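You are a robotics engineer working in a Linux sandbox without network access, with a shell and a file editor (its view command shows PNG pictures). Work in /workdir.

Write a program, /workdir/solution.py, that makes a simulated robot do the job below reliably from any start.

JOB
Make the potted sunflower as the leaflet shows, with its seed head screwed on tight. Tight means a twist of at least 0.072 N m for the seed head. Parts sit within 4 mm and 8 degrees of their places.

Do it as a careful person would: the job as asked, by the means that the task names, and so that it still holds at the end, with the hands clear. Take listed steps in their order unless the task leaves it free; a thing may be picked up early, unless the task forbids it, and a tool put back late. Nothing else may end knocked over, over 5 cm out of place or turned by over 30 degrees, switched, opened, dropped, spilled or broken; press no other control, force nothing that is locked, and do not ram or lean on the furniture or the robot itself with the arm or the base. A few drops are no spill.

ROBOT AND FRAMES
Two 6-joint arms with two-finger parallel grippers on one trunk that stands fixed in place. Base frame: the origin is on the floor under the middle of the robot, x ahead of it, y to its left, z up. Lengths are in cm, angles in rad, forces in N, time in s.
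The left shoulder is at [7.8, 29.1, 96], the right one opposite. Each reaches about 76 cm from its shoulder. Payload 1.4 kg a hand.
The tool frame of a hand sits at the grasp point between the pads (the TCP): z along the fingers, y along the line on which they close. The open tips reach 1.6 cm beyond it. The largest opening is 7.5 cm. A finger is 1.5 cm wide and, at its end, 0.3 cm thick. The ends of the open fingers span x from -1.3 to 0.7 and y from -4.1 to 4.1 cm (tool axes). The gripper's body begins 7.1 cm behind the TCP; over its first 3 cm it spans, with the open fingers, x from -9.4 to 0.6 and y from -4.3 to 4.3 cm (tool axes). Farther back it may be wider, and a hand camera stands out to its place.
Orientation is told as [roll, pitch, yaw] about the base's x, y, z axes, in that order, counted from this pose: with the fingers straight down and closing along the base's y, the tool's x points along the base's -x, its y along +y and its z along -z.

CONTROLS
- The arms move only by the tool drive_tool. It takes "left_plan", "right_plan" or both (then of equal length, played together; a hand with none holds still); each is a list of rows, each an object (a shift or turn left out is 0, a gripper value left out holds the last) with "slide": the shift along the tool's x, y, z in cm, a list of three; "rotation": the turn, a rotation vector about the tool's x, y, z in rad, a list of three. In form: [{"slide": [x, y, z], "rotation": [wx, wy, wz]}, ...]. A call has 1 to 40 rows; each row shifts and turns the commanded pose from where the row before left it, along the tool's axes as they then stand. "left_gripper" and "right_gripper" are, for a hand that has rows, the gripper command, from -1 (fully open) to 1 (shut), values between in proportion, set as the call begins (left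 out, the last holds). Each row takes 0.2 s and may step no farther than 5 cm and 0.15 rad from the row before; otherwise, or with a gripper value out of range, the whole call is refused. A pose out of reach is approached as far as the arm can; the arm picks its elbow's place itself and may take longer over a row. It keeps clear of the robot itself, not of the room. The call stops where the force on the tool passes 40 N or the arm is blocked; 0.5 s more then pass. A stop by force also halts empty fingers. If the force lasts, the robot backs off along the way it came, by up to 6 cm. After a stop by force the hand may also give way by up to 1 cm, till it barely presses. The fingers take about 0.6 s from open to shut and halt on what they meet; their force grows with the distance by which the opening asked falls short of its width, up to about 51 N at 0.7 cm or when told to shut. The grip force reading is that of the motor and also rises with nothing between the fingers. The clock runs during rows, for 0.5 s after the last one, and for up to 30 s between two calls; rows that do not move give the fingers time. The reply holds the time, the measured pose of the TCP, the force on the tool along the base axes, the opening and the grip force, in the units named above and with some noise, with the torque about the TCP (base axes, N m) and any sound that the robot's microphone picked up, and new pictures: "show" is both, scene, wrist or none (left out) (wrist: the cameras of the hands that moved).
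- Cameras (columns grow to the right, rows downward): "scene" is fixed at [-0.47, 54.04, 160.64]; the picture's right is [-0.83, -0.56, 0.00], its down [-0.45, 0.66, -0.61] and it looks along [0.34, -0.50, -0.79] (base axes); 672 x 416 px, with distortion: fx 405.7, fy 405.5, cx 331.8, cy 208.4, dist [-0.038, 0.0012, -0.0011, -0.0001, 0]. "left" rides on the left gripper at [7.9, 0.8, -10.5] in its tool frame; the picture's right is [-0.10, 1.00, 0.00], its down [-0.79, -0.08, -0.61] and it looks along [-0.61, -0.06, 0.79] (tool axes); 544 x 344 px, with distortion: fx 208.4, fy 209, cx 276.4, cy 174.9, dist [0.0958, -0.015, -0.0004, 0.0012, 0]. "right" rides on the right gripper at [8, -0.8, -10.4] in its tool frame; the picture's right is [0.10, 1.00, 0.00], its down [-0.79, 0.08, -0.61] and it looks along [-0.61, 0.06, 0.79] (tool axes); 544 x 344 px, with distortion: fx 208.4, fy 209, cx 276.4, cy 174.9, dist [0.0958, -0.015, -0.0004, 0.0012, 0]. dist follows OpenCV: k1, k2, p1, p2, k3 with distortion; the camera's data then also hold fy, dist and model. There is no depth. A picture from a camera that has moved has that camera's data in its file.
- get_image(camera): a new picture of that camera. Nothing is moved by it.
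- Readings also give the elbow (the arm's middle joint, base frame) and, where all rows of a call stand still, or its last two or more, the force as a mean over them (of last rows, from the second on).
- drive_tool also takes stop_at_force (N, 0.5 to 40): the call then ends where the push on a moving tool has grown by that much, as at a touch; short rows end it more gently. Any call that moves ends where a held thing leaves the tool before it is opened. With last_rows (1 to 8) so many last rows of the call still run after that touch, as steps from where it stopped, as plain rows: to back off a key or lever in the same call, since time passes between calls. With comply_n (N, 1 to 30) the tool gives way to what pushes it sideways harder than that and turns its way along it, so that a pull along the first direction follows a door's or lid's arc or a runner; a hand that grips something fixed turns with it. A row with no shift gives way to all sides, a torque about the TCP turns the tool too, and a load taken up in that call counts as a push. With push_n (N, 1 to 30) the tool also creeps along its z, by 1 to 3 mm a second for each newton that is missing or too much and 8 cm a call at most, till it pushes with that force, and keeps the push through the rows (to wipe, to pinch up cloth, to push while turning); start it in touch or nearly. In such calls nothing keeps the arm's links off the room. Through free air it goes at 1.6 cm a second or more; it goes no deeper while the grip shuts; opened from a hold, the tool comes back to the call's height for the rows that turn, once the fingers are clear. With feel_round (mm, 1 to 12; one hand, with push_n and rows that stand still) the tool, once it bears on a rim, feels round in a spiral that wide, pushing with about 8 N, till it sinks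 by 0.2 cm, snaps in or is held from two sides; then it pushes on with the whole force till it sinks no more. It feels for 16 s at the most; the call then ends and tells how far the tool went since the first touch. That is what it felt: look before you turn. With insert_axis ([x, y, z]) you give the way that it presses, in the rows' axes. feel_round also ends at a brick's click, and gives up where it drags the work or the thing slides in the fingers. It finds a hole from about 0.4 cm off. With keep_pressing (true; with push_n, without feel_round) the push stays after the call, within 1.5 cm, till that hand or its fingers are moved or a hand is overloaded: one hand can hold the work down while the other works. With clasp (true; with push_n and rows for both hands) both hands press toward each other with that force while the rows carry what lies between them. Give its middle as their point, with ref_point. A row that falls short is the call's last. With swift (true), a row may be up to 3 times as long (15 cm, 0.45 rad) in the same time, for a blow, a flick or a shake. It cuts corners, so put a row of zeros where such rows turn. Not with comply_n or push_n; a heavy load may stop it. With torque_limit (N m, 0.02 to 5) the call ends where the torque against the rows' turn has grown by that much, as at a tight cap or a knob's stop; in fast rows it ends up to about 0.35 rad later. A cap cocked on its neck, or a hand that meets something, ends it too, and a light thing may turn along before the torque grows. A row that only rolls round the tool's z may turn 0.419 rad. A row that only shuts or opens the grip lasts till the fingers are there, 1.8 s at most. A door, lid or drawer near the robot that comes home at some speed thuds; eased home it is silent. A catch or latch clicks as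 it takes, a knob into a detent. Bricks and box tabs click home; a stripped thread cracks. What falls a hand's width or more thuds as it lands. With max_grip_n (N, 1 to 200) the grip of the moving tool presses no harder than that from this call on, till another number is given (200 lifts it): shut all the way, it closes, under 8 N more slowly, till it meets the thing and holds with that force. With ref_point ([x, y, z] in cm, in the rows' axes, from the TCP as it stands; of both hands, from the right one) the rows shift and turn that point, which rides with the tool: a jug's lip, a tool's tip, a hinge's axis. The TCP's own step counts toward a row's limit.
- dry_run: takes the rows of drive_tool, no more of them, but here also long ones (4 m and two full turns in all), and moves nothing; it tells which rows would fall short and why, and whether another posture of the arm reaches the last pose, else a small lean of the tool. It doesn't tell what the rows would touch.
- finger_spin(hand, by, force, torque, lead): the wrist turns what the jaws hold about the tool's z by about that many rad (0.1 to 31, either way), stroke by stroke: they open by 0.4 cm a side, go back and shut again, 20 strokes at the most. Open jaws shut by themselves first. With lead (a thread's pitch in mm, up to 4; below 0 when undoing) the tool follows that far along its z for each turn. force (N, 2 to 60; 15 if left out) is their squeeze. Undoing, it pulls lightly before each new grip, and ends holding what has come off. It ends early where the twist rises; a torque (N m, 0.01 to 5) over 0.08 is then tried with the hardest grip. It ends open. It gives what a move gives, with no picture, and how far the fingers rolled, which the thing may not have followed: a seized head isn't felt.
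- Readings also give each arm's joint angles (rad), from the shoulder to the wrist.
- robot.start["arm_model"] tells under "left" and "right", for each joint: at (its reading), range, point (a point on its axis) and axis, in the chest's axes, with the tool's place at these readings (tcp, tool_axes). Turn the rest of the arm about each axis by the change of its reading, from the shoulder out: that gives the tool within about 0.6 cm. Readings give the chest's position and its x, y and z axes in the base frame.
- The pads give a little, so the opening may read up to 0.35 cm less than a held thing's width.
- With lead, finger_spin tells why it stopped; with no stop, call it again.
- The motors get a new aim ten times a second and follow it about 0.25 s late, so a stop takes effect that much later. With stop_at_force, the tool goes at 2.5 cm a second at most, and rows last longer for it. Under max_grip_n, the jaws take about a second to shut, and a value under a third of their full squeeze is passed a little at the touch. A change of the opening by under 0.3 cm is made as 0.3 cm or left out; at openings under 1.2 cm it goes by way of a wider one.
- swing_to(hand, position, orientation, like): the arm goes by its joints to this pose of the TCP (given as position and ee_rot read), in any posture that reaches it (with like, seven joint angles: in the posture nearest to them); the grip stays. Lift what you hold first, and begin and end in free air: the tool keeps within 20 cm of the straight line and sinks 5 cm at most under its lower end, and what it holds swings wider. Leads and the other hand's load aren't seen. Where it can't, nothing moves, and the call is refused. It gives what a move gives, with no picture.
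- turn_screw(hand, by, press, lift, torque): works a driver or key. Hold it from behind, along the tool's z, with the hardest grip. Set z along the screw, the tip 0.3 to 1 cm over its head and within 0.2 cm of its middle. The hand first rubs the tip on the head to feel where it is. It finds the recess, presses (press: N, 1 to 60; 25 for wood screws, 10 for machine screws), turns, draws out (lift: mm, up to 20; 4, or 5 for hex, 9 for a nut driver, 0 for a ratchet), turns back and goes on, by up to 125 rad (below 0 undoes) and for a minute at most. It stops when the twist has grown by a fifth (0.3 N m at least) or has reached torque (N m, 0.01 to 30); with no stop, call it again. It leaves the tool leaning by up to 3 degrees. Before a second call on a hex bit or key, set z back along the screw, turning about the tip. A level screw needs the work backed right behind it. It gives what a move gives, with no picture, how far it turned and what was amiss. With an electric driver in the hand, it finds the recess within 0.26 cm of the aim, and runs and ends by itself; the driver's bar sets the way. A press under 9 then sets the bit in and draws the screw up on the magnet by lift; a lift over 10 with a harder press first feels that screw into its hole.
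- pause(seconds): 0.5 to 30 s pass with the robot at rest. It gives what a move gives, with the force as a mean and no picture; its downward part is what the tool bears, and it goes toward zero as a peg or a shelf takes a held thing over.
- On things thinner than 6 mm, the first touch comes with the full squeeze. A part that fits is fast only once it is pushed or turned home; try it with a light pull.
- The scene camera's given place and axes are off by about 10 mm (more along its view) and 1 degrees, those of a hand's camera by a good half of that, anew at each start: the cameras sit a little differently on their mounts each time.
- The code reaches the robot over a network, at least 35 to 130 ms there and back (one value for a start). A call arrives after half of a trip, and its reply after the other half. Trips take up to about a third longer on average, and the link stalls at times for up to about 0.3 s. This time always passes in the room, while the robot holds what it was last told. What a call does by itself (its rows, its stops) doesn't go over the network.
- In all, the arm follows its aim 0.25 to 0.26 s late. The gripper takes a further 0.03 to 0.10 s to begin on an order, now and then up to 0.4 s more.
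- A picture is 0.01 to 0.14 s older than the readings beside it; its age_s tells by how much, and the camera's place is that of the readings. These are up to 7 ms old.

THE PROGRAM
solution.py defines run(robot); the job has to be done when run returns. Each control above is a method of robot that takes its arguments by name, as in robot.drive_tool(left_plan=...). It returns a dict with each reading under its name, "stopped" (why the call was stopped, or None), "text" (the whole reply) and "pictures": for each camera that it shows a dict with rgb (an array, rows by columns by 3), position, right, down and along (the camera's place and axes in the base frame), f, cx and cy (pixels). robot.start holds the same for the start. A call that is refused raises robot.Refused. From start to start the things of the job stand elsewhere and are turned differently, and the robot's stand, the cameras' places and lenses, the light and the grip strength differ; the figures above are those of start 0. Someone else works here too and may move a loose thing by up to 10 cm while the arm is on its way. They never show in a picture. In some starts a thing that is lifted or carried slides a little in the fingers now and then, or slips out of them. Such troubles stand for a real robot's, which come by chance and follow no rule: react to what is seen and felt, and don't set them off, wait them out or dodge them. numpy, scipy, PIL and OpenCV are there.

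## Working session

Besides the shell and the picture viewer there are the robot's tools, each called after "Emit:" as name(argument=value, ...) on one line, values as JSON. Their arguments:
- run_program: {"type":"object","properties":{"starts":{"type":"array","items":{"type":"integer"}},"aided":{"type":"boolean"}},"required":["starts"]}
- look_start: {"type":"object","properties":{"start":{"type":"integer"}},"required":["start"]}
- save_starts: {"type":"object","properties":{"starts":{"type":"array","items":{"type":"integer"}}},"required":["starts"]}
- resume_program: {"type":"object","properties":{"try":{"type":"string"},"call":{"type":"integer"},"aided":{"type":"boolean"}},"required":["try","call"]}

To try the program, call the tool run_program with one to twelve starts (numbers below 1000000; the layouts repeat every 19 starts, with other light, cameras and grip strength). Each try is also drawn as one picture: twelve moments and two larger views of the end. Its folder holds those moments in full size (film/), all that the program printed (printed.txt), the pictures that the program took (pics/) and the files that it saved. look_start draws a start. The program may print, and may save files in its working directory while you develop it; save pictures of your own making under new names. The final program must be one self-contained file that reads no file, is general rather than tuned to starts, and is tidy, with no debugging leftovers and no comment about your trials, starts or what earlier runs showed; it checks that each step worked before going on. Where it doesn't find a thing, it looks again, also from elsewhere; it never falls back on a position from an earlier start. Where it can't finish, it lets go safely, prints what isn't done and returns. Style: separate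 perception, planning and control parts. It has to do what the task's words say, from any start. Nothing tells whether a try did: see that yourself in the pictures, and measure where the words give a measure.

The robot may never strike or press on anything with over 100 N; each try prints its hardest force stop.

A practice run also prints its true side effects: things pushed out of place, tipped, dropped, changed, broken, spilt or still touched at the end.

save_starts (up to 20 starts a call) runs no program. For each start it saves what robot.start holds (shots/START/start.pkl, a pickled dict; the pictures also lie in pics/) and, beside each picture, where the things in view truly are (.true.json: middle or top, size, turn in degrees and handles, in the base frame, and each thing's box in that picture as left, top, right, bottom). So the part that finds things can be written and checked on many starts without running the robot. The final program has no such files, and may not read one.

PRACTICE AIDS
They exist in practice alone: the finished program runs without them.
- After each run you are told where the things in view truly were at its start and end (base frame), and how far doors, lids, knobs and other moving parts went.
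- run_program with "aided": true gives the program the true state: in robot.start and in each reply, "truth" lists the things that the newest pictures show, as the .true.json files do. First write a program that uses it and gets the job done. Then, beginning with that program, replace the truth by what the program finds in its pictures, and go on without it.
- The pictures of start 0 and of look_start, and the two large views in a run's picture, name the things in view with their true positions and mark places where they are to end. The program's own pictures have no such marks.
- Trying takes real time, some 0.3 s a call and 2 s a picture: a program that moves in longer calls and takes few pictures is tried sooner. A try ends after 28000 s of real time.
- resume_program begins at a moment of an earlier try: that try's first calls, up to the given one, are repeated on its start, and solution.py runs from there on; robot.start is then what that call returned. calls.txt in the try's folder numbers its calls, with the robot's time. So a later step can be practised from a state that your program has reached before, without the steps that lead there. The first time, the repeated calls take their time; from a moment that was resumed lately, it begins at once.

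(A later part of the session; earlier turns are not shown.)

```bash
cd /workdir/dev; cat p7_hands.py
```

```text
# ========================================================================= guided moves

SQUEEZE = 25.0  # N


class Hands:
    """Moves of the hands that are planned round the things and steered by sight."""

    def __init__(self, robot):
        self.body, self.scene = Body(robot), Scene()
        self.planner = Planner(self.body, self.scene)
        self.taken_at = {}  # arm: where its fingers took what they hold

    def go(self, arm, q, ignoring=()):
        if q is None:
            raise Trouble(f"the {arm.name} arm has no room where it is needed")
        if not self.body.travel({arm: self.planner.route(arm, q, ignoring)}):
            raise Trouble(f"the {arm.name} arm was stopped on its way")

    def go_to(self, arm, pose):
        q, room, _ = self.planner.rate(arm, pose[None])
        self.go(arm, q[0] if room[0] > -1 else None)

    def rest(self, *arms):
        for arm in arms:
            if np.abs(arm.q - self.planner.home[arm]).max() > 0.06:
                self.go(arm, self.planner.home[arm])
            if arm.opening > 0.2 and arm not in self.scene.held:
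                self.body.set_opening({arm: 0.0})
            arm.drift = np.eye(4)

    def watch(self, holder, point, elevation, track=()):
        """Brings the other hand's camera to see point, clear of the holder and of its track of tool poses."""
        arm = self.body.other(holder)
        holder_q = np.array([holder.q, *(holder.solve(pose)[0] for pose in track)])
        self.go(arm, self.planner.watch(arm, point, elevation, holder_q))

    def fit_plant(self, views, unrest=TOUCHED, pot=POT, newest=None, turned=0.0):
        """Fits the plant, what is held and perhaps a new part's guess (kind, pose in its mate) to the views.

        Gives the Sightings, the cameras' poses and the plant's support in the view where it is least.
        """
        things, riders = self.scene.plant(pot, unrest, turned)
        if newest:
            kind, pose = newest
            things[kind] = Sighting(self.scene.mate(kind) @ pose, doubt(0.1, 1.0, 0.05, 0.005 if kind is STEM else 0.2))
            riders.append((kind, pot if kind is STEM else STEM))
        plant = list(things)
        for arm, (kind, _) in self.scene.held.items():
            things[kind] = self.scene.in_fingers(arm, unrest.held)
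            riders.append((kind, views[arm]))
        slack = np.square(unrest.camera) * doubt(1.0, 0.65, 0.022, 0.022)
        found, cameras = measure_together(things, {view: slack for view in views.values()}, unrest.reaches, riders)
        support = min(matched_share([found[kind].outlines[k] for kind in plant]) for k in range(len(views)))
        found[POT] = found.pop(pot)
        return found, cameras, support

    def adopt(self, found, cameras):
        """Takes over a fit of the plant, and corrects the arms by it."""
        for view, camera in cameras.items():
            view.arm.drift = camera @ inverse(view.camera) @ view.arm.drift
        for arm, (kind, _) in self.scene.held.items():
            self.scene.held[arm] = kind, inverse(arm.pose) @ found.pop(kind).pose
        self.scene.seen.update(found)

    def look_both(self):
        return {arm: self.body.look(arm) for arm in self.body.arms}

    def sight(self, unrest=TOUCHED, pot=POT, views=None):
        """Measures the plant and what is held with both cameras; allows for more where that does not fit."""
        views = views or self.look_both()

        def fit(unrest, turned=0.0):
            found, cameras, support = self.fit_plant(views, unrest, pot, turned=turned)
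            return min([support] + [found[kind].support for kind, _ in self.scene.held.values()]), found, cameras

        best = fit(unrest)
        if best[0] < SURE:
            turns = np.linspace(0, np.pi, 8, endpoint=False) if LEAVES in self.scene.built else [0.0]
            wider = max((fit(MOVED, turned) for turned in turns), key=lambda result: result[0])
            print("  wide", self.body.robot.n, round(best[0], 2), round(wider[0], 2))  # dbg
            best = wider if wider[0] > best[0] + 0.08 else best
        if best[0] < LIKELY:
            raise Trouble("the plant, or what is held, is not where it should be")
        self.adopt(*best[1:])
        return views

    def see_on_plant(self, kind, views, yaw=0.0):
        """Looks for a part on the plant's axis, from its seat up; tells whether it is there."""
        turns = np.arange(0, 2 * np.pi / kind.repeats - 0.1, 0.52) if kind.repeats else [0.0]
        for turned, height in product(turns, np.arange(SEATS[kind], entry_height(kind), 1.2)):
            found, cameras, support = self.fit_plant(views, newest=(kind, upright(height * UP, yaw + turned)))
            if min(support, found[kind].support) > SURE:
                self.adopt(found, cameras)
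                return True
        return False

    def observe(self, arm, kind, spread, tilt):
        """Measures a part anew with the camera of the hand that is at it."""
        scene, view, guess = self.scene, self.body.look(arm), self.scene.seen[kind].pose
        if scene.on_plant(kind, guess):
            found, cameras, _ = self.fit_plant({arm: view}, newest=(kind, inverse(scene.mate(kind)) @ guess))
        else:
            lean = 0.01 if guess[2, 3] < TABLE + 2 else 0.04  # of a stem in its holder, or in the other hand
            loose = doubt(spread, 0.4, lean, 0.001) if stands(kind, guess) else doubt(spread, 0.6 * spread, tilt, 0.1)
            found, cameras = {kind: measure(kind, [view], guess, loose, (16, 11, 7, 4, 3, 2))}, {}
        if found[kind].support < FAINT:
            raise Trouble(f"the {kind.name} is not where it was")
        self.adopt(found, cameras)
        return found[kind].pose

    def hover(self, arm, point, entry, swing, gap, within, leeway):
        """Makes one move toward holding a carried point, turned by swing, a gap over entry.

        If no move is needed, it gives how far the point has to be dipped to get there.
        """
        body, rise, drift = self.body, point[2] - entry[2], self.body.dip_drift(arm, point)
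        miss = (entry - point - drift * rise) * [1, 1, 0]
        print("line", self.body.robot.n, miss[:2], round(rise, 2), turn_vector(swing).round(3))  # dbg
        if length(miss) > 0.5 or length(turn_vector(swing)) > leeway or rise > gap + 1.5:
            target = entry + (UP - drift) * (gap + 0.55 + min(0.3 * length(miss), 0.6) * (rise < gap + 2))
            body.slide(arm, shifted(turned_about(arm.pose, point, swing), target - point), 0.5)
        elif not 0.2 + 0.5 * length(miss) < rise < gap + 0.5:
            body.dip(arm, point, rise - gap)
        elif length(miss) > within:
            body.trim(arm, point, miss, 0.7 * within)
        else:
            return rise
        return None

    def reach_round(self, arm, kind, grip):
        """Steers the open fingers round a part by sight; the hand follows its tilt where there is room to."""
        body, higher = self.body, 0.0
        for attempt in range(14):
            pose = self.observe(arm, kind, 0.7, 0.04 if kind is SEED_HEAD else 0.12)
            goal = shifted(pose @ grip, higher * UP)
            point, entry = apply(arm.pose, FINGERTIP), apply(goal, FINGERTIP)
            q, arrived = arm.solve(goal)
            if not arrived or self.planner.off_platform(arm, q) < 0.1:
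                goal = shifted(arm.pose, entry - point)
            miss = turn(-UP * heading_of(goal[:3, 1])) @ (point - entry)
            room = np.array([0.5, 0.4, 0.6] if stands(kind, pose) else [0.45, 0.8 if kind is STEM else 0.25, 0.22])
            room[2] += 0.2 * (arm.force[2] > 3)
            if np.all(np.abs(miss) < room * (1 + 0.08 * attempt)):
                print("  pick", attempt, miss, arm.force)  # dbg
                return
            if stands(kind, pose):
                body.slide(arm, backed_off(kind, pose, grip, 1.7 * (length(miss) > 3)), 0.5)
            elif arm.bears:  # a fingertip has landed: on the part, or on the bench, which it then keeps off
                print("line bears", body.robot.n, miss, arm.force)  # dbg
                higher = min(higher + np.clip(miss[2], 0.05, 0.3) * (miss[2] < 0.7), 0.4)
                self.shift(arm, 1.2 * UP)
            elif abs(body.dip_drift(arm, point) @ goal[:3, 1]) > 0.35:  # a dip would take a finger across the part
                print("line side", body.robot.n, miss)  # dbg
                body.slide(arm, shifted(goal, 1.6 * (miss[2] > 3 or miss[2] > 0.8 and abs(miss[0]) > 0.4) * UP), 0.5)
            else:
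                rise = self.hover(arm, point, entry, goal[:3, :3] @ arm.pose[:3, :3].T, 0.9, 0.15, 0.15)
                if rise:
                    body.dip(arm, point, rise)
        raise Trouble(f"the fingers could not be brought round the {kind.name}")

    def grasp(self, arm, kind, grip):
        """Takes hold of a part."""
        body, scene = self.body, self.scene
        body.set_opening({arm: 3.4 if kind is STEM else 2 * kind.radius + 1.5})
        self.go_to(arm, backed_off(kind, scene.seen[kind].pose, grip, 4.5))
        self.reach_round(arm, kind, grip)
        body.set_opening({arm: 0.0}, SQUEEZE)
        if not (0.6 < arm.opening < 1.8 if kind is STEM else -0.6 < arm.opening - 2 * kind.radius < 0.3):
            raise Trouble(f"the fingers did not close on the {kind.name}")
        scene.held[arm] = kind, inverse(arm.pose) @ self.observe(arm, kind, 0.3, 0.1)
        print("  corner", turn(-UP * yaw_of(grip)) @ apply(inverse(scene.held[arm][1]), [0.6, 0, 1.6]), arm.opening)  # dbg
        arm.held_width, self.taken_at[arm] = arm.opening, arm.pose
        del scene.seen[kind]

    def let_go(self, arm):
        """Opens the fingers and draws them back along themselves, as far as the arm's reach allows."""
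        body, scene = self.body, self.scene
        body.ease(arm)
        if arm in scene.held:
            scene.seen[scene.held[arm][0]] = scene.in_fingers(arm, 0.3)
            del scene.held[arm]
        body.set_opening({arm: min(arm.opening + 1.8, FULL_OPENING)})
        body.drive({arm: arm.solve(between(arm.pose, arm.pose @ DRAWN_BACK, 0.6))[0]})

    def shift(self, arm, shift):
        """Moves the hand in a straight line, as far as the arm's reach allows."""
        self.body.drive({arm: arm.solve(between(arm.pose, shifted(arm.pose, shift), 0.5))[0]}, free=False)

    def lift_off(self, arm):
        """Lifts a part that was just taken, after drawing it out from under the pot's rim.

        A stem that sticks in its holder, so that its board comes up too, is let down again.
        """
        kind, pose = self.scene.held[arm][0], self.scene.carried(arm)
        points = apply(pose, np.vstack(kind.pieces)) - self.scene.seen[POT].point
        nearest = min(points * [1, 1, 0], key=length)
        if points[:, 2].min() < POT_HEIGHT - 2 and length(nearest) < POT_RADIUS + 1.5:
            self.shift(arm, 0.8 * UP + (POT_RADIUS + 2) * unit(nearest) - nearest)
        self.shift(arm, 5 * UP)
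        if stands(kind, pose):
            force, moment = self.body.feel(arm, 3)
            print("  lifted", force, moment)  # dbg
            if force[2] < -3.3 or length(moment[:2]) > 0.12:
                self.shift(arm, (self.taken_at[arm] - arm.pose)[:3, 3] - 0.3 * UP)
                self.let_go(arm)
                raise Trouble("the stem stuck in its holder")

    def pass_on(self, arm):
        """Passes a stem that was picked up lying to the other hand, which takes it as from its holder."""
        scene, other = self.scene, self.body.other(arm)
        self.go(arm, self.planner.offering(arm))
        scene.seen[STEM], held = scene.in_fingers(arm, 0.3), scene.held.pop(arm)
        grips = [grip for _, taker, grip in self.planner.grips(STEM, scene.seen[STEM].pose) if taker is other]
        try:
            if not grips:
                raise Trouble("the other hand has no room to take the stem")
            self.grasp(other, STEM, grips[0])
        except MISHAPS:
            scene.held[arm] = held
            self.let_go(other)
            raise
        self.let_go(arm)
        self.rest(arm)
        return other

    def set_down(self, arm, pose):
        """Lowers the hand to this pose and lets go of what it holds."""
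        self.go_to(arm, shifted(pose, 5 * UP))
        self.body.slide(arm, pose, 0.4, free=False)
        self.let_go(arm)
        self.rest(arm)

    def put_away(self, arm):
        """Lays what a hand holds on a free place, or else where it was taken from."""
        pose = self.planner.way_down(arm)
        self.set_down(arm, self.taken_at[arm] if pose is None else pose)

    def place(self, arm, kind, height, twist=0.0):
        """Slides the held part, upright, to this height on its mate's axis."""
        part, mate = self.scene.carried(arm), self.scene.mate(kind)
        swing = turn(UP * twist) @ turn_onto(part[:3, 2], mate[:3, 2])
        goal = shifted(turned_about(arm.pose, part[:3, 3], swing), apply(mate, height * UP) - part[:3, 3])
        self.body.slide(arm, goal, 0.3, free=False)

    def height_of(self, arm, kind):
        """How high the held part is in its mate's frame."""
        return apply(inverse(self.scene.mate(kind)), self.scene.carried(arm)[:3, 3])[2]

    def sunk_in(self, arm, kind, height):
        """Whether the held part has got into, or over, the opening at this height of its mate."""
        point = apply(inverse(self.scene.mate(kind)), self.scene.carried(arm)[:3, 3])
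        return length(point[:2]) < 0.5 and point[2] < height - 0.25

    def line_up(self, arm, kind, height, within, offset, twist):
        """Brings the held part over this height on its mate's axis; gives how far over it is, or None if it is in."""
        for attempt in range(16):
            self.sight(STILL if attempt else TOUCHED, POT_HOLE if kind is STEM else POT)
            part, mate = self.scene.carried(arm), self.scene.mate(kind)
            if self.sunk_in(arm, kind, height):
                return None
            spin = wrap(yaw_of(mate) + twist - yaw_of(part), np.pi / 2) if kind is STEM else 0.0
            swing = turn(UP * spin) @ turn_onto(part[:3, 2], mate[:3, 2])
            leeway = (0.07 if kind is SEED_HEAD else 0.04) + 0.004 * attempt
            rise = self.hover(arm, part[:3, 3], apply(mate, height * UP) + offset, swing, 0.65,
                              within * (1 + 0.06 * attempt), leeway)
            if rise:
                return rise
        raise Trouble(f"the {kind.name} could not be lined up")

    def enter(self, arm, kind, height, within):
        """Sets the held part into, or over, the opening at this height of its mate; tells whether it sank in."""
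        for attempt, twist in enumerate((0.0, 0.1, -0.1, 0.21, -0.21) if kind is STEM else [0.0] * 11):
            offset = 0.06 * (attempt > 1) * (kind is not STEM) * level(2.4 * attempt) * np.sqrt(attempt)
            rise = self.line_up(arm, kind, height, within, offset, twist)
            if rise:
                self.body.dip(arm, self.scene.carried(arm)[:3, 3], rise + (0.75 if kind is SEED_HEAD else 0.9))
                self.sight()
            if 0.12 < height - self.height_of(arm, kind) < (0.3 if kind is SEED_HEAD else 0.5):
                self.body.dip(arm, self.scene.carried(arm)[:3, 3], 0.5)
                self.sight()
            print("dip", height, apply(inverse(self.scene.mate(kind)), self.scene.carried(arm)[:3, 3]), arm.force)  # dbg
            if self.sunk_in(arm, kind, height):
                return True
            self.body.dip(arm, self.scene.carried(arm)[:3, 3], min(self.height_of(arm, kind) - height, 0) - 0.6)
        return False

    def swing(self, arm, grip, centre, start, end, free=False):
        """Turns a hand with this grip about the vertical through centre, from one yaw to another."""
        yaws = np.linspace(start, end, int(abs(end - start) / 0.1) + 2)[1:]
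        path = arm.joints_for(np.array([upright(centre, yaw) @ grip for yaw in yaws]))
        if not self.body.drive({arm: path}, free):
            raise Trouble(f"the {arm.name} hand was stopped in its turn")
```

```bash
cd /workdir/dev; cat p6_plan.py
```

```text
# =============================================================================== planning

FINGERTIP = np.array([0.0, 0.0, 1.6])
DRAWN_BACK = frame(origin=[0, 0, -4.5])    # where a hand goes when it has let go
STEM_SEAT = 5.6                            # height of the planted stem's foot over the table
# the parts in the leaflet's order, with the heights of their seats on the stem
SEATS = {STEM: 0.0, LEAVES: STEM_FLANGE, CALYX: STEM_SHOULDER, LARGE_RING: STEM_SHOULDER + 1.2,
         SMALL_RING: STEM_SHOULDER + 2.7, SEED_HEAD: STEM_SHOULDER + 4.2}
THREAD_START = 19.1                        # where the seed head comes to rest before it is turned
STEM_PITCHES, HUB_PITCHES = (0.9, 0.8, 1.0), (0.4, 0.5, 0.6, 0.7, 0.8)  # of a hand that takes a part to its seat
ANY_PITCHES = (-0.7, -0.5, -0.3, -0.1, 0.1, 0.3, 0.5, 0.65, 0.8)
PINCHES = ((1.0, 0.95), (1.0, 0.85), (1.0, 1.05), (0.85, 0.95), (0.85, 1.1), (0.7, 1.1))  # slant, pitch
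PLATFORM = (upright([2.0, 0.0, 79.0]), (16.0, 46.0), 0.0, 7.5)
TIP_SPHERES = 8


@dataclass
class Unrest:
    """How far things may have moved since they were last seen, and how far off their edges are sought."""
    pot: float
    lean: float
    held: float
    camera: float
    reaches: tuple


STILL = Unrest(0.08, 0.008, 0.1, 0.2, (7, 4, 3, 2, 2))
TOUCHED = Unrest(0.08, 0.03, 0.25, 0.5, (16, 11, 7, 4, 3, 2, 2))
MOVED = Unrest(1.0, 0.03, 0.5, 0.5, (30, 22, 16, 11, 7, 4, 3, 2, 2))


def entry_height(kind):
    """The height, in its mate's frame, at which a part first meets its mate."""
    return SOIL_HEIGHT - STEM_SEAT if kind is STEM else STEM_LENGTH


def hand_spheres(opening):
    """Spheres (x, y, z, radius) that fill the hand, in the tool frame; the first TIP_SPHERES are its fingertips."""
    finger = np.array([[0.6, 0.15, 1.6, 0.0], [-0.7, 0.15, 1.6, 0.0], [0.0, 0.1, 0.8, 0.6], [-0.8, 0.2, -0.6, 1.3],
                       [-0.4, 0.6, -2.6, 1.2], [-2.8, 0.3, -2.8, 1.4], [-0.7, 1.2, -4.8, 1.6],
                       [-3.8, 0.6, -4.8, 1.6], [-7.4, 1.0, -6.6, 1.8]]) + [0, opening / 2, 0, 0]
    palm = [[x, y, -8.8, 2.2] for x in (-1.3, -4.4, -7.5) for y in (-2.8, 0, 2.8)]
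    rest = [[-4.4, 0, -12.5, 3.6], [-4.4, 0, -17, 4.8], [4, 0, -11.5, 1.8], [8, 0, -11.2, 2.1]]
    return np.vstack([np.hstack([finger, finger * [1, -1, 1, 1]]).reshape(-1, 4), palm, rest])


def sample_points(kind):
    """Some points over a part's surface and along its axis."""
    corners = np.vstack(kind.pieces)
    axis = np.outer(np.linspace(0, STEM_LENGTH if kind is STEM else kind.height, 14), UP)
    return np.vstack([corners[::len(corners) // 29], axis])


def blocks_of(kind, pose):
    """Upright rounded blocks (pose, half sizes, corner radius, height) that hold a thing."""
    if kind is POT:
        return [(pose, (0, 0), 5.0, 6.7), (shifted(pose, 6.7 * UP), (0, 0), POT_RADIUS, POT_HEIGHT - 6.7)]
    if kind is STEM:
        return [(pose, (0, 0), 0.8, STEM_SHOULDER), (pose, (0, 0), 0.3, STEM_LENGTH)]
    x, y, z = np.abs(np.vstack(kind.pieces)).max(0)
    return [(pose, (x - y, 0), y, z)] if kind is LEAVES else [(pose, (0, 0), x, z)]


def gaps(spheres, blocks):
    """The least distance from each set of spheres, of shape (..., count, 4), to any block."""
    least = np.inf
    for pose, halves, radius, height in blocks:
        local = apply(inverse(pose), spheres[..., :3])
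        side = length(np.maximum(np.abs(local[..., :2]) - halves, 0)) - radius - 1e-3
        end = np.abs(local[..., 2] - height / 2) - height / 2
        distance = np.hypot(np.maximum(side, 0), np.maximum(end, 0)) + np.minimum(np.maximum(side, end), 0)
        least = np.minimum(least, np.min(distance - spheres[..., 3], -1))
    return least


def grip_frame(kind, heading, pitch):
    """The pose, in a part's own frame, of a hand that grips it from this heading."""
    tool = hand_frame(0.0, heading, pitch)
    lowest_corner = apply(tool, FINGERTIP + [0.6 * np.sign(pitch), 0, 0])
    behind = {STEM: -0.15, SEED_HEAD: 0.25}.get(kind, 0.2) * np.sign(pitch)
    return shifted(tool, kind.grip * UP - behind * level(heading) - lowest_corner)


def fallen_grips(pose, any_way):
    """Poses, in a fallen stem's frame, of a hand that grips it: so that it can be passed on, or any way."""
    down = heading_of(-pose[2, :3])
    leans = [(1.4, 0)]
    if any_way:
        leans += [(pitch, 0) for pitch in (1.1, 1.6, 1.85, 2.1)] + [(pitch, np.pi) for pitch in (1.0, 1.3, 1.6, 1.85)]
    tools = [(hand_frame(0.0, down + aside, pitch, roll), down + aside)
             for (pitch, roll), aside in product(leans, (0.0, -0.25, 0.25))]
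    return [shifted(tool, height * UP + 0.3 * level(heading) - apply(tool, FINGERTIP))
            for height in ((4.0, 6.0, 11.5) if any_way else (4.0,)) for tool, heading in tools]


def backed_off(kind, pose, grip, distance):
    """The hand's pose on its way in to a grip."""
    way = level(yaw_of(pose @ grip)) if stands(kind, pose) else UP
    return shifted(pose @ grip, distance * way)


def pinch_frame(side, height, slant, pitch):
    """The pose, from the pot's foot, of shut fingers whose tips touch it behind its middle, too low to tip it."""
    tool = hand_frame(0.0, -side * slant, pitch, -side * 1.0)
    return shifted(tool, 5.0 * level(side * (1.7 - 0.7 * slant)) + height * UP - apply(tool, FINGERTIP))


def station(arm, reach, azimuth, height, pitch, swivel):
    """The tool pose for a place given from the arm's base; azimuth and swivel count toward the middle."""
    point = arm.base + reach * level(-arm.side * azimuth)
    return hand_frame([*point[:2], height], -arm.side * (azimuth + swivel), pitch)


class Scene:
    """What is known of the things: where they were last seen, and which a hand holds."""

    def __init__(self):
        self.boards = []
        self.fixtures = [PLATFORM, (upright([50.0, 0.0, TABLE - 5]), (80.0, 90.0), 0.0, 5.0)]
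        self.seen = {}   # kind: Sighting
        self.held = {}   # arm: (kind, its pose in the tool frame)
        self.built = []  # the parts that are in their places

    def plant(self, pot, unrest, turned):
        """Guesses for the pot, turned by some angle, and for the parts in it; and who rides on whom."""
        foot, spin = np.r_[self.seen[POT].point[:2], TABLE], turn(UP * turned)
        spread = doubt(unrest.pot, 0.02, 0.002, 0.25 * unrest.pot)
        things, riders = {pot: Sighting(upright(foot, yaw_of(self.seen[POT].pose) + turned), spread)}, []
        for kind in self.built:
            if kind is STEM:
                pose = frame(spin @ self.seen[STEM].pose[:3, :3], foot + STEM_SEAT * UP)
                things[STEM] = Sighting(pose, doubt(0.08, 0.03, unrest.lean, 0.005))
            else:
                on_stem, spread = inverse(self.seen[STEM].pose) @ self.seen[kind].pose, doubt(0.02, 0.04, 0.01, 0.03)
                if unrest is not STILL:
                    on_stem = upright((on_stem[2, 3] if kind is SEED_HEAD else SEATS[kind]) * UP, yaw_of(on_stem))
                    spread = doubt(0.04, 0.1, 0.025, 0.15)
                things[kind] = Sighting(things[STEM].pose @ on_stem, spread)
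            riders.append((kind, pot if kind is STEM else STEM))
        return things, riders

    def in_fingers(self, arm, slack):
        """A guess for what a hand holds: it may slide and turn between the pads, but its axis stays midway."""
        kind, pose = self.held[arm]
        nip = apply(pose, apply(inverse(pose), FINGERTIP / 2)[2] * UP)
        pose = arm.pose @ shifted(pose, [0, -0.035 * arm.side - nip[1], 0])
        across, axis = np.outer(arm.pose[:3, 1], arm.pose[:3, 1]), np.outer(pose[:3, 2], pose[:3, 2])
        spread = block_diag(slack ** 2 * (np.eye(3) - across) + 0.03 ** 2 * across,
                            (0.3 * slack) ** 2 * (np.eye(3) - 0.999 * (kind is STEM) * axis))
        carry = lever(pose[:3, 3] - apply(arm.pose, nip))
        return Sighting(pose, carry @ spread @ carry.T)

    def mate(self, kind):
        """The frame in which a part's seat is given: the stem's, or for the stem that of its seat in the pot."""
        if kind is STEM:
            return upright(self.seen[POT].point + STEM_SEAT * UP, yaw_of(self.seen[POT].pose))
        return self.seen[STEM].pose

    def over_seat(self, kind, pose):
        """How far a part at this pose is above its seat; infinite if it is not on the plant's axis."""
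        point = apply(inverse(self.mate(kind)), pose[:3, 3])
        return point[2] - SEATS[kind] if length(point[:2]) < 0.6 else np.inf

    def on_plant(self, kind, pose):
        return self.over_seat(kind, pose) < entry_height(kind) - SEATS[kind] - 0.15

    def carried(self, arm):
        return arm.pose @ self.held[arm][1]

    def move_plant(self, shift):
        """Notes that the pot has gone along the table, with all that is in it."""
        for kind in (POT, *self.built):
            self.seen[kind].pose = shifted(self.seen[kind].pose, shift * [1, 1, 0])

    def keep_off_leaflet(self):
        """The leaflet leans back from just behind the pot; that room is never entered."""
        pot = self.seen[POT].point
        self.fixtures += [(upright(pot + [19 + 0.33 * height, 0, height]), (10.0, 19.0), 0.0, 4.0)
                          for height in range(0, 24, 4)]

    def may_hold(self, point):
        """Whether a thing of the job may be at this point of the table."""
        return point[0] < 68 and gaps(np.r_[point[:2], TABLE + 3.9, 0.0][None], self.fixtures) > 0

    def past_boards(self, points, inset=0.0):
        """For each point, the level shift that leads to it from the nearest board; 0 over a board."""
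        halves, shifts = BOARD_HALVES - inset, []
        for board in self.boards:
            places = apply(inverse(board), points)[:, :2]
            shifts.append((places - np.clip(places, -halves, halves)) @ board[:3, :2].T)
        return np.array(shifts)[np.argmin(length(np.array(shifts)), 0), np.arange(len(points))]

    def settle(self, kind):
        """Corrects a loose part's pose by how things rest.

        The stem stands square in its holder, the seed head lies flat or propped on a board's edge,
        and nothing is sunk into a board or the table.
        """
        seen = self.seen[kind]
        if stands(kind, seen.pose):
            board = min(self.boards, key=lambda pose: length(pose[:3, 3] - seen.point))
            seen.pose = upright(seen.point, yaw_of(board))
            return
        if kind is SEED_HEAD:
            middle = apply(seen.pose, [kind.height * 0.8 * UP])
            beyond = self.past_boards(middle)[0]
            tilt = np.arcsin(BOARD_THICKNESS / (1.55 + length(beyond))) * (0.15 < length(beyond) < 2.1)
            seen.pose = turned_about(seen.pose, middle[0],
                                     turn(np.cross(UP, unit(beyond)) * tilt) @ turn_onto(seen.axis, UP))
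        points = apply(seen.pose, np.vstack(kind.pieces))
        ground = TABLE + BOARD_THICKNESS * (length(self.past_boards(points, 0.4)) == 0)
        seen.pose = shifted(seen.pose, np.clip(np.max(ground - points[:, 2]), 0, 0.8) * UP)

    def board_blocks(self):
        return [(pose, BOARD_HALVES, 0.0, BOARD_THICKNESS) for pose in self.boards]

    def board_corners(self):
        return np.array([apply(pose, BOARD.pieces[0][::2]) for pose in self.boards])

    def thing_blocks(self, ignoring=()):
        return [block for kind, thing in self.seen.items() if kind not in ignoring
                for block in blocks_of(kind, thing.pose)]

    def blocks(self, ignoring=()):
        return self.fixtures + self.board_blocks() + self.thing_blocks(ignoring)


class Planner:
    """Chooses poses and routes that are in reach and clear of the things and of the other arm."""

    def __init__(self, body, scene):
        self.body, self.scene = body, scene
        self.home = {arm: arm.joints_for(station(arm, 21, -0.15, 102, 0.3, 0.0)) for arm in body.arms}

    def spheres(self, arm, q, opening=None, loaded=True):
        """Spheres that fill the arm, the hand and what it holds, at these joint angles."""
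        local = hand_spheres(arm.opening if opening is None else opening)
        if loaded and arm in self.scene.held:
            kind, pose = self.scene.held[arm]
            points = apply(pose, sample_points(kind))
            local = np.vstack([local, np.c_[points, np.full(len(points), 0.4)]])
        pivots = arm.pivots_at(q)
        links = [pivots[..., joint, :] + share * (pivots[..., joint - 1, :] - pivots[..., joint, :])
                 for joint, share in ((4, 0), (3, 0), (3, 0.25), (3, 0.5), (3, 0.75), (2, 0), (2, 0.3))]
        centres = np.concatenate([apply(arm.pose_at(q), local[:, :3]), np.stack(links, -2)], -2)
        radii = np.broadcast_to(np.r_[local[:, 3], [5.5] * len(links)], centres.shape[:-1])
        return np.concatenate([centres, radii[..., None]], -1)

    @staticmethod
    def off_platform(arm, q, opening=None):
        """The hand's distance from the robot's platform as the robot itself reckons it, by its readings."""
        local = hand_spheres(arm.opening if opening is None else opening)
        centres = apply(arm.chain.forward(q), local[:, :3])
        return gaps(np.concatenate([centres, 0 * centres[..., :1] + local[:, 3:]], -1), [PLATFORM])

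    def clearance(self, arm, q, ignoring=(), opening=None, other_q=None, loaded=True, tips=1.0):
        """The arm's least distance from the things and the other arm, for each row of q.

        Where the fingertips are to be steered by sight, their distance counts as tips times as large.
        """
        own = self.spheres(arm, q, opening, loaded)
        other = self.body.other(arm)
        theirs = self.spheres(other, other.q if other_q is None else other_q).reshape(-1, 4)
        apart = (cdist(own[..., :3].reshape(-1, 3), theirs[:, :3]) - theirs[:, 3]).min(1)
        apart = apart.reshape(own.shape[:-1]) - own[..., 3]
        near, far = (gaps(some, self.scene.blocks(ignoring)) for some in np.split(own, [TIP_SPHERES], -2))
        return np.min([tips * near, far, apart.min(-1) - 1.0, self.off_platform(arm, q, opening)], 0)

    def rate(self, arm, poses, ignoring=(), **options):
        """Joint angles for poses, their clearance (below 0 if out of reach) and the joints' spare travel."""
        seed = np.zeros(poses.shape[:-2] + (6,)) + [0, 0.5, 1.4, 1.0, 1.57, 0]
        seed[..., 0] = arm.heading_to(poses[..., :3, 3])
        q, arrived = arm.solve(poses, seed)
        room = np.full(arrived.shape, -9.0)
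        if arrived.any():
            room[arrived] = self.clearance(arm, q[arrived], ignoring, **options)
        spare = np.minimum(q - arm.chain.low, arm.chain.upper_ends(q, arm.chain.high) - q) - JOINT_MARGIN
        return q, room, np.min(spare * [1, 1, 0.3, 1, 1, 1], -1)

    def route(self, arm, goal, ignoring=()):
        """Waypoints of joint angles to goal: straight there, or by way of poses higher up and farther back."""
        ends = np.array([arm.q, goal])
        tight = np.minimum(self.clearance(arm, ends, ignoring), 2.5)
< truncated lines 284-290 >
...ength(points[..., None, :] - tips), -1))
            short = np.max(wanted - self.clearance(arm, q, ignoring), -1).clip(0)
            return length(np.diff(points, axis=1)).sum(-1) + 8 * length(stops - starts) + 40 * short, short

        price, short = legs(ends[:1], ends[1:])
        if short[0] < 0.25:
            return [goal]
        options = [(price[0], short[0], [goal])]
        vias = []
        for q, pose in zip(ends, arm.pose_at(ends)):
            back = -level(arm.heading_to(pose[:3, 3]))
            shifts = [rise * UP + retreat * back for rise, retreat in
                      ((5, 0), (12, 0), (2, 7), (8, 8), (18, 6), (8, 16), (22, 16), (0, 13))]
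            vias.append(arm.solve(np.array([shifted(pose, shift) for shift in shifts]), q)[0])
        first, last = np.vstack([ends[:1], vias[0]]), np.vstack([ends[1:], vias[1]])
        out, home = legs(ends[[0] * len(first)], first), legs(last, ends[[1] * len(last)])
        for i, via in enumerate(first):
            if out[1][i] < 1.5:
                across = legs(np.tile(via, (len(last), 1)), last)
                options += [(out[0][i] + across[0][j] + home[0][j], max(out[1][i], across[1][j], home[1][j]),
                             [via, last[j], goal]) for j in range(len(last))]
        _, short, waypoints = min(options, key=lambda option: option[0])
        if short > 1.8:
            raise Trouble(f"there is no clear way for the {arm.name} arm")
        return waypoints

    def camera_poses(self, arm, point, azimuths, distances, elevations, sides, rises):
        """Tool poses whose camera has point that far to the side of, and above, the middle of its view."""
        poses = []
        for azimuth, distance, elevation, side, rise in product(azimuths, distances, elevations, sides, rises):
            pose = hand_frame(0.0, azimuth + side, 0.914 - elevation - rise)
            camera = point + distance * (np.sin(elevation) * UP - np.cos(elevation) * level(azimuth))
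            poses.append(shifted(pose, camera - apply(pose, inverse(arm.grip)[:3, 3])))
        return np.array(poses)

    def best(self, arm, poses, merits, ignoring=(), least_room=1.0, **options):
        """The joint angles of the pose with the most merit and room, or None."""
        q, room, spare = self.rate(arm, poses, ignoring, **options)
        score = np.where(room > least_room, merits + 0.3 * np.minimum(room, 3) + 2 * np.minimum(spare, 0.15), -np.inf)
        return q[np.argmax(score)] if np.isfinite(score.max()) else None

    def overlook(self, arm, point, distance):
        """Joint angles that look down on point from about this distance, with shut fingers out of the way."""
        azimuths = arm.heading_to(point) + np.linspace(-0.9, 0.9, 7)
        poses = self.camera_poses(arm, point, azimuths, distance * np.array([1, 1.2, 1.5]), (0.6, 0.8, 1.0),
                                  (0,), (-0.35,))
        sight = apply(poses, inverse(arm.grip)[None, :3, 3])[:, 0] - point
        return self.best(arm, poses, 2 * unit(sight)[:, 2] - 3 * length(sight) / distance, least_room=2.0)

    def watch(self, arm, point, elevation, holder_q):
        """Joint angles from which this arm sees point from the side of the other one, clear of its holder_q."""
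        across = unit((self.body.other(arm).camera_at(holder_q[0])[:3, 3] - point) * [1, 1, 0])
        azimuths = arm.heading_to(point) + np.linspace(-0.6, 0.9, 7) * -arm.side
        poses = self.camera_poses(arm, point, azimuths, (16, 18, 21, 25, 30), elevation + np.array([-0.15, 0, 0.15]),
                                  (-0.45, 0.45), (-0.15,))
        sight = apply(poses, inverse(arm.grip)[None, :3, 3])[:, 0] - point
        apart = angle_between(sight * [1, 1, 0], across)
        merits = 4 * np.sin(apart) - 0.2 * length(sight) - 2 * np.abs(np.arcsin(unit(sight)[:, 2]) - elevation)
        return self.best(arm, poses, merits, least_room=2.0, other_q=holder_q, opening=0.0)

    def reach_to(self, points):
        """How far points are from the farther arm."""
        return np.max([length((points - arm.base)[..., :2]) for arm in self.body.arms], 0)

    def work_spot(self):
        """A free place between the boards, not close to the parts, where both arms reach over the top of the stem."""
        scene, pot = self.scene, self.scene.seen[POT].point
        front = np.sort(scene.board_corners()[..., 0])[:, :2].mean()
        spots = np.vstack([pot, *([x, y, TABLE] for x in np.arange(max(front + 3.5, 34), pot[0] - 2)
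                                  for y in pot[1] + np.arange(-12, 13) if abs(y - pot[1]) < pot[0] - x)])
        track = np.linspace(np.tile(pot, (len(spots), 1)), spots, 8, axis=1) + 0.8 * UP
        room = gaps(np.concatenate([track, np.full(track.shape[:2] + (1,), 4.6)], -1)[:, 1:],
                    scene.board_blocks() + scene.thing_blocks([POT, *scene.built]))
        crowding = sum(np.maximum(17 - length(spots - thing.point), 0) for kind, thing in scene.seen.items()
                       if kind not in (POT, *scene.built))
        cost = (np.maximum(self.reach_to(spots), 46) + 0.15 * length(spots - pot) + 0.4 * crowding
                + 1.5 * np.maximum(3 - room, 0))
        cost[1:] += np.where(room[1:] < 0.7, np.inf, 2.0)
        return spots[np.argmin(cost)]

    def pull(self):
        """The shift that brings the pot toward its work spot, and each hand's pinch on it."""
        pot = self.scene.seen[POT].point
        whole = (self.work_spot() - pot) * [1, 1, 0]
        for share in (1.0, 0.75, 0.5):
            pinches = {}
            for arm, height, (slant, pitch) in product(self.body.arms, (2.8, 3.7), PINCHES):
                pinch = pinch_frame(arm.side, height, slant, pitch)
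                track = np.array([shifted(pinch, pot + part * share * whole + [0, arm.side * out, 0])
                                  for part, out in product(np.linspace(0, 1, 5), (0, 2.2))])
                if (arm not in pinches and self.rate(arm, track[:2], [POT], opening=0.0)[1].min() > 0.8
                        and self.rate(arm, track, [POT, *self.scene.built], opening=0.0)[1].min() > 0.8):
                    pinches[arm] = pinch
            if len(pinches) == 2:
                return share * whole, pinches
        return np.zeros(3), {}

    def rate_tracks(self, arm, tracks, ignoring, **options):
        """The merit of each track of tool poses: roomy, far from the joints' ends and straight ahead."""
        _, room, spare = self.rate(arm, tracks, ignoring, tips=8.0, **options)
        room, spare, first = room.min(-1), spare.min(-1), tracks[..., 0, :, :]
        askew = wrap(heading_of(first[..., :3, 1]) - np.pi / 2 - arm.heading_to(first[..., :3, 3]))
        stretch = np.maximum(length(first[..., :2, 3] - arm.base[:2]) - 47, 0)
        merits = np.minimum(room, 2.2) + 5 * np.minimum(spare, 0.2) - 0.6 * askew ** 2 - 0.02 * stretch ** 2
        return np.where(room > 0.4, merits, -np.inf)

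    def seat_track(self, kind):
        """The points over the plant between which a part is carried by hand."""
        heights = [entry_height(kind) + 2, SEATS[kind] + 1.6 * (kind is LEAVES)]
        return apply(self.scene.mate(kind), np.outer(heights, UP))

    def carrying(self, arm, kind, grip):
        """The yaw at which a part held with this grip is best carried to its seat, and its merit."""
        yaws = yaw_of(self.scene.mate(kind)) + np.arange(0, 6.28, np.pi / 2 if kind is STEM else 0.15)
        yaws = yaws[np.cos(yaws + heading_of(grip[:3, 2]) - arm.heading_to(self.scene.seen[POT].point)) > 0]
        tracks = np.array([[upright(point, yaw) @ grip for point in self.seat_track(kind)] for yaw in yaws])
        merits = self.rate_tracks(arm, tracks, [kind, *self.scene.built], loaded=False, opening=3.0)
        return yaws[np.argmax(merits)], merits.max()

    def offering(self, arm):
        """Joint angles at which a hand holds the stem upright over the pot, toward the other arm."""
        point, grip = self.seat_track(STEM)[0] + UP, inverse(self.scene.held[arm][1])
        swivels = np.linspace(-0.2, 0.6, 9)
        yaws = arm.heading_to(point) - arm.side * swivels - heading_of(grip[:3, 2])
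        return self.best(arm, np.array([upright(point, yaw) @ grip for yaw in yaws]), -np.abs(swivels - 0.3))

    def sweep(self, arm, grip, centre):
        """The yaws, clockwise, through which a hand with this grip can turn a part that stands at centre."""
        yaws = arm.heading_to(centre) - yaw_of(grip) - np.pi + np.arange(0.9, -0.91, -0.1)
        poses = np.array([upright(centre + UP, yaw) @ grip for yaw in yaws])
        _, room, spare = self.rate(arm, poses, SEATS, loaded=False, opening=6.0,
                                   other_q=self.home[self.body.other(arm)])
        return yaws[(room > 0.5) & (spare > 0.03)]

    def grips(self, kind, pose, any_way=False):
        """All ways (merit, arm, grip) to take a part that is at this pose, the best first."""
        ignoring = [kind, *self.scene.built] if self.scene.on_plant(kind, pose) else [kind]
        pitches, ways = STEM_PITCHES if kind is STEM else ANY_PITCHES if any_way else HUB_PITCHES, []
        for arm in self.body.arms:
            if kind is STEM and not stands(kind, pose):
                grips = fallen_grips(pose, any_way)
                flaws = [3 * abs((pose @ grip)[2, 1]) for grip in grips]
            else:
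                headings = arm.heading_to(pose[:3, 3]) - yaw_of(pose) + np.linspace(-1.6, 1.6, 17)
                grips = [grip_frame(kind, heading, pitch) for heading in headings for pitch in pitches]
                flaws = [(0.5 if any_way else 2.0) * abs(pitch - 0.5)
                         + 0.4 * (kind is CALYX) * (1 - np.cos(kind.repeats * heading))
                         for heading in headings for pitch in pitches]
            tracks = np.array([[pose @ grip, backed_off(kind, pose, grip, 4.5), shifted(pose @ grip, 4 * UP)]
                               for grip in grips])
            rate = partial(self.rate_tracks, arm, tracks, opening=2 * kind.radius + 1.4)
            merits = rate(ignoring) - flaws
            if any_way and not np.isfinite(merits).any():  # it may have fallen on other parts
                merits = rate([part for part in SEATS if part not in self.scene.built]) - flaws - 2.0
            ways += [(merit, arm, grip) for merit, grip in zip(merits, grips) if np.isfinite(merit)]
        return sorted(ways, key=lambda way: -way[0])

    def way_to_seat(self, kind, pose):
        """The best merit, arm and grip to take a part from this pose to its seat.

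        A grip counts for less if it would not serve with the part a little tilted in it.
        """
        best, carrying = (-np.inf, None, None), {}
        for merit, arm, grip in self.grips(kind, pose):
            if kind is STEM and not stands(kind, pose):  # the other hand will carry it
                return merit + 3.0, arm, grip
            key = (arm, round(grip[2, 2], 3), round(yaw_of(grip), 3) if kind is STEM else 0)
            if key not in carrying:
                merits = [self.carrying(arm, kind, grip @ frame(turn([0, tilt, 0])))[1] for tilt in (0, -0.08, 0.08)]
                carrying[key] = (merits[0] + max(min(merits), -2.0)) / 2
            if merit + carrying[key] > best[0]:
                best = merit + carrying[key], arm, grip
        return best

    def free_poses(self, arm, kind, pose, flatten=True):
        """Poses from which a part would lie flat and free on a board, handy for an arm; the best first."""
        scene = self.scene
        flat = frame(turn_onto(pose[:3, 2], unit(pose[:3, 2] * [1, 1, 0]) if kind is STEM else UP) @ pose[:3, :3])
        flat = shifted(flat, 0.8 * UP - 7 * flat[:3, 2]) if kind is STEM else flat
        if kind is not STEM and not flatten:
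            flat = frame(pose[:3, :3], -(np.vstack(kind.pieces) @ pose[2, :3]).min() * UP)
        yaws = np.linspace(-1, 1, 7) - heading_of(flat[:3, 2]) if kind is STEM else np.arange(7) * 0.9
        footing = [[0, 0, 1], [0, 0, 13]] if kind is STEM else [[0, 0, 0]]
        places = product(np.arange(-10, 10.1, 2), np.arange(-6, 6.1, 2), [BOARD_THICKNESS])
        poses = []
        for place, board, yaw in product(places, scene.boards, yaws):
            point = apply(board, place)
            pose = upright(point, arm.heading_to(point) + yaw) @ flat
            if np.all(np.abs(apply(inverse(board) @ pose, footing)[:, :2]) < BOARD_HALVES - 1.5):
                poses.append(pose)
        poses = np.array(poses)
        points = apply(poses, sample_points(kind))
        room = gaps(np.concatenate([points, np.zeros(points.shape[:2] + (1,))], -1),
                    [PLATFORM, *scene.fixtures[2:]] + scene.thing_blocks([kind]))
        reach = length(poses[:, :2, 3] - arm.base[:2])
        merits = np.minimum(room, 3) + 0.1 * np.minimum(room, 12) - 0.02 * (reach - 34) ** 2
        return poses[[k for k in np.argsort(-merits) if room[k] > 0.8]]

    def rate_setting(self, arm, kind, tools):
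        """The merit of each tool pose for laying a part down and drawing back."""
        tracks = np.stack([tools, tools @ DRAWN_BACK, frame(origin=5 * UP) @ tools], -3)
        return self.rate_tracks(arm, tracks, [kind], loaded=False, opening=2 * kind.radius + 2)

    def way_down(self, arm):
        """The pose of a hand that lays what it holds flat on a free place, or None."""
        kind, pose = self.scene.held[arm]
        tools = self.free_poses(arm, kind, arm.pose @ pose)[:300] @ inverse(pose)
        merits = self.rate_setting(arm, kind, tools)
        return tools[np.argmax(merits - 0.005 * np.arange(len(tools)))] if np.isfinite(merits).any() else None

    def way_aside(self, kind):
        """The best merit, arm, grip and pose on a board to move a part to, so as to take it to its seat from there."""
        pose, best = self.scene.seen[kind].pose, (-np.inf, None, None, None)
        ways = self.grips(kind, pose, any_way=True)
        for arm, flatten in product(dict.fromkeys(arm for _, arm, _ in ways), (True, False)):
            taking, _, grips = zip(*[way for way in ways if way[1] is arm][:6])
            poses, tried = self.free_poses(arm, kind, pose, flatten)[:250], []
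            merits = np.minimum(taking, self.rate_setting(arm, kind, poses[:, None] @ np.array(grips)))
            for index in np.argsort(0.005 * np.arange(len(poses)) - merits.max(1)):
                point = poses[index, :3, 3]
                if len(tried) < 3 and merits[index].max() > best[0] and all(length(point - at) > 3 for at in tried):
                    tried.append(point)
                    lying = poses[index] if kind is STEM else upright(point, yaw_of(poses[index]))
                    merit = merits[index].max() + min(self.way_to_seat(kind, lying)[0] - 5.5, 0) - 0.3 * (not flatten)
                    if merit > best[0]:
                        best = merit, arm, grips[np.argmax(merits[index])], poses[index]
        return best
```

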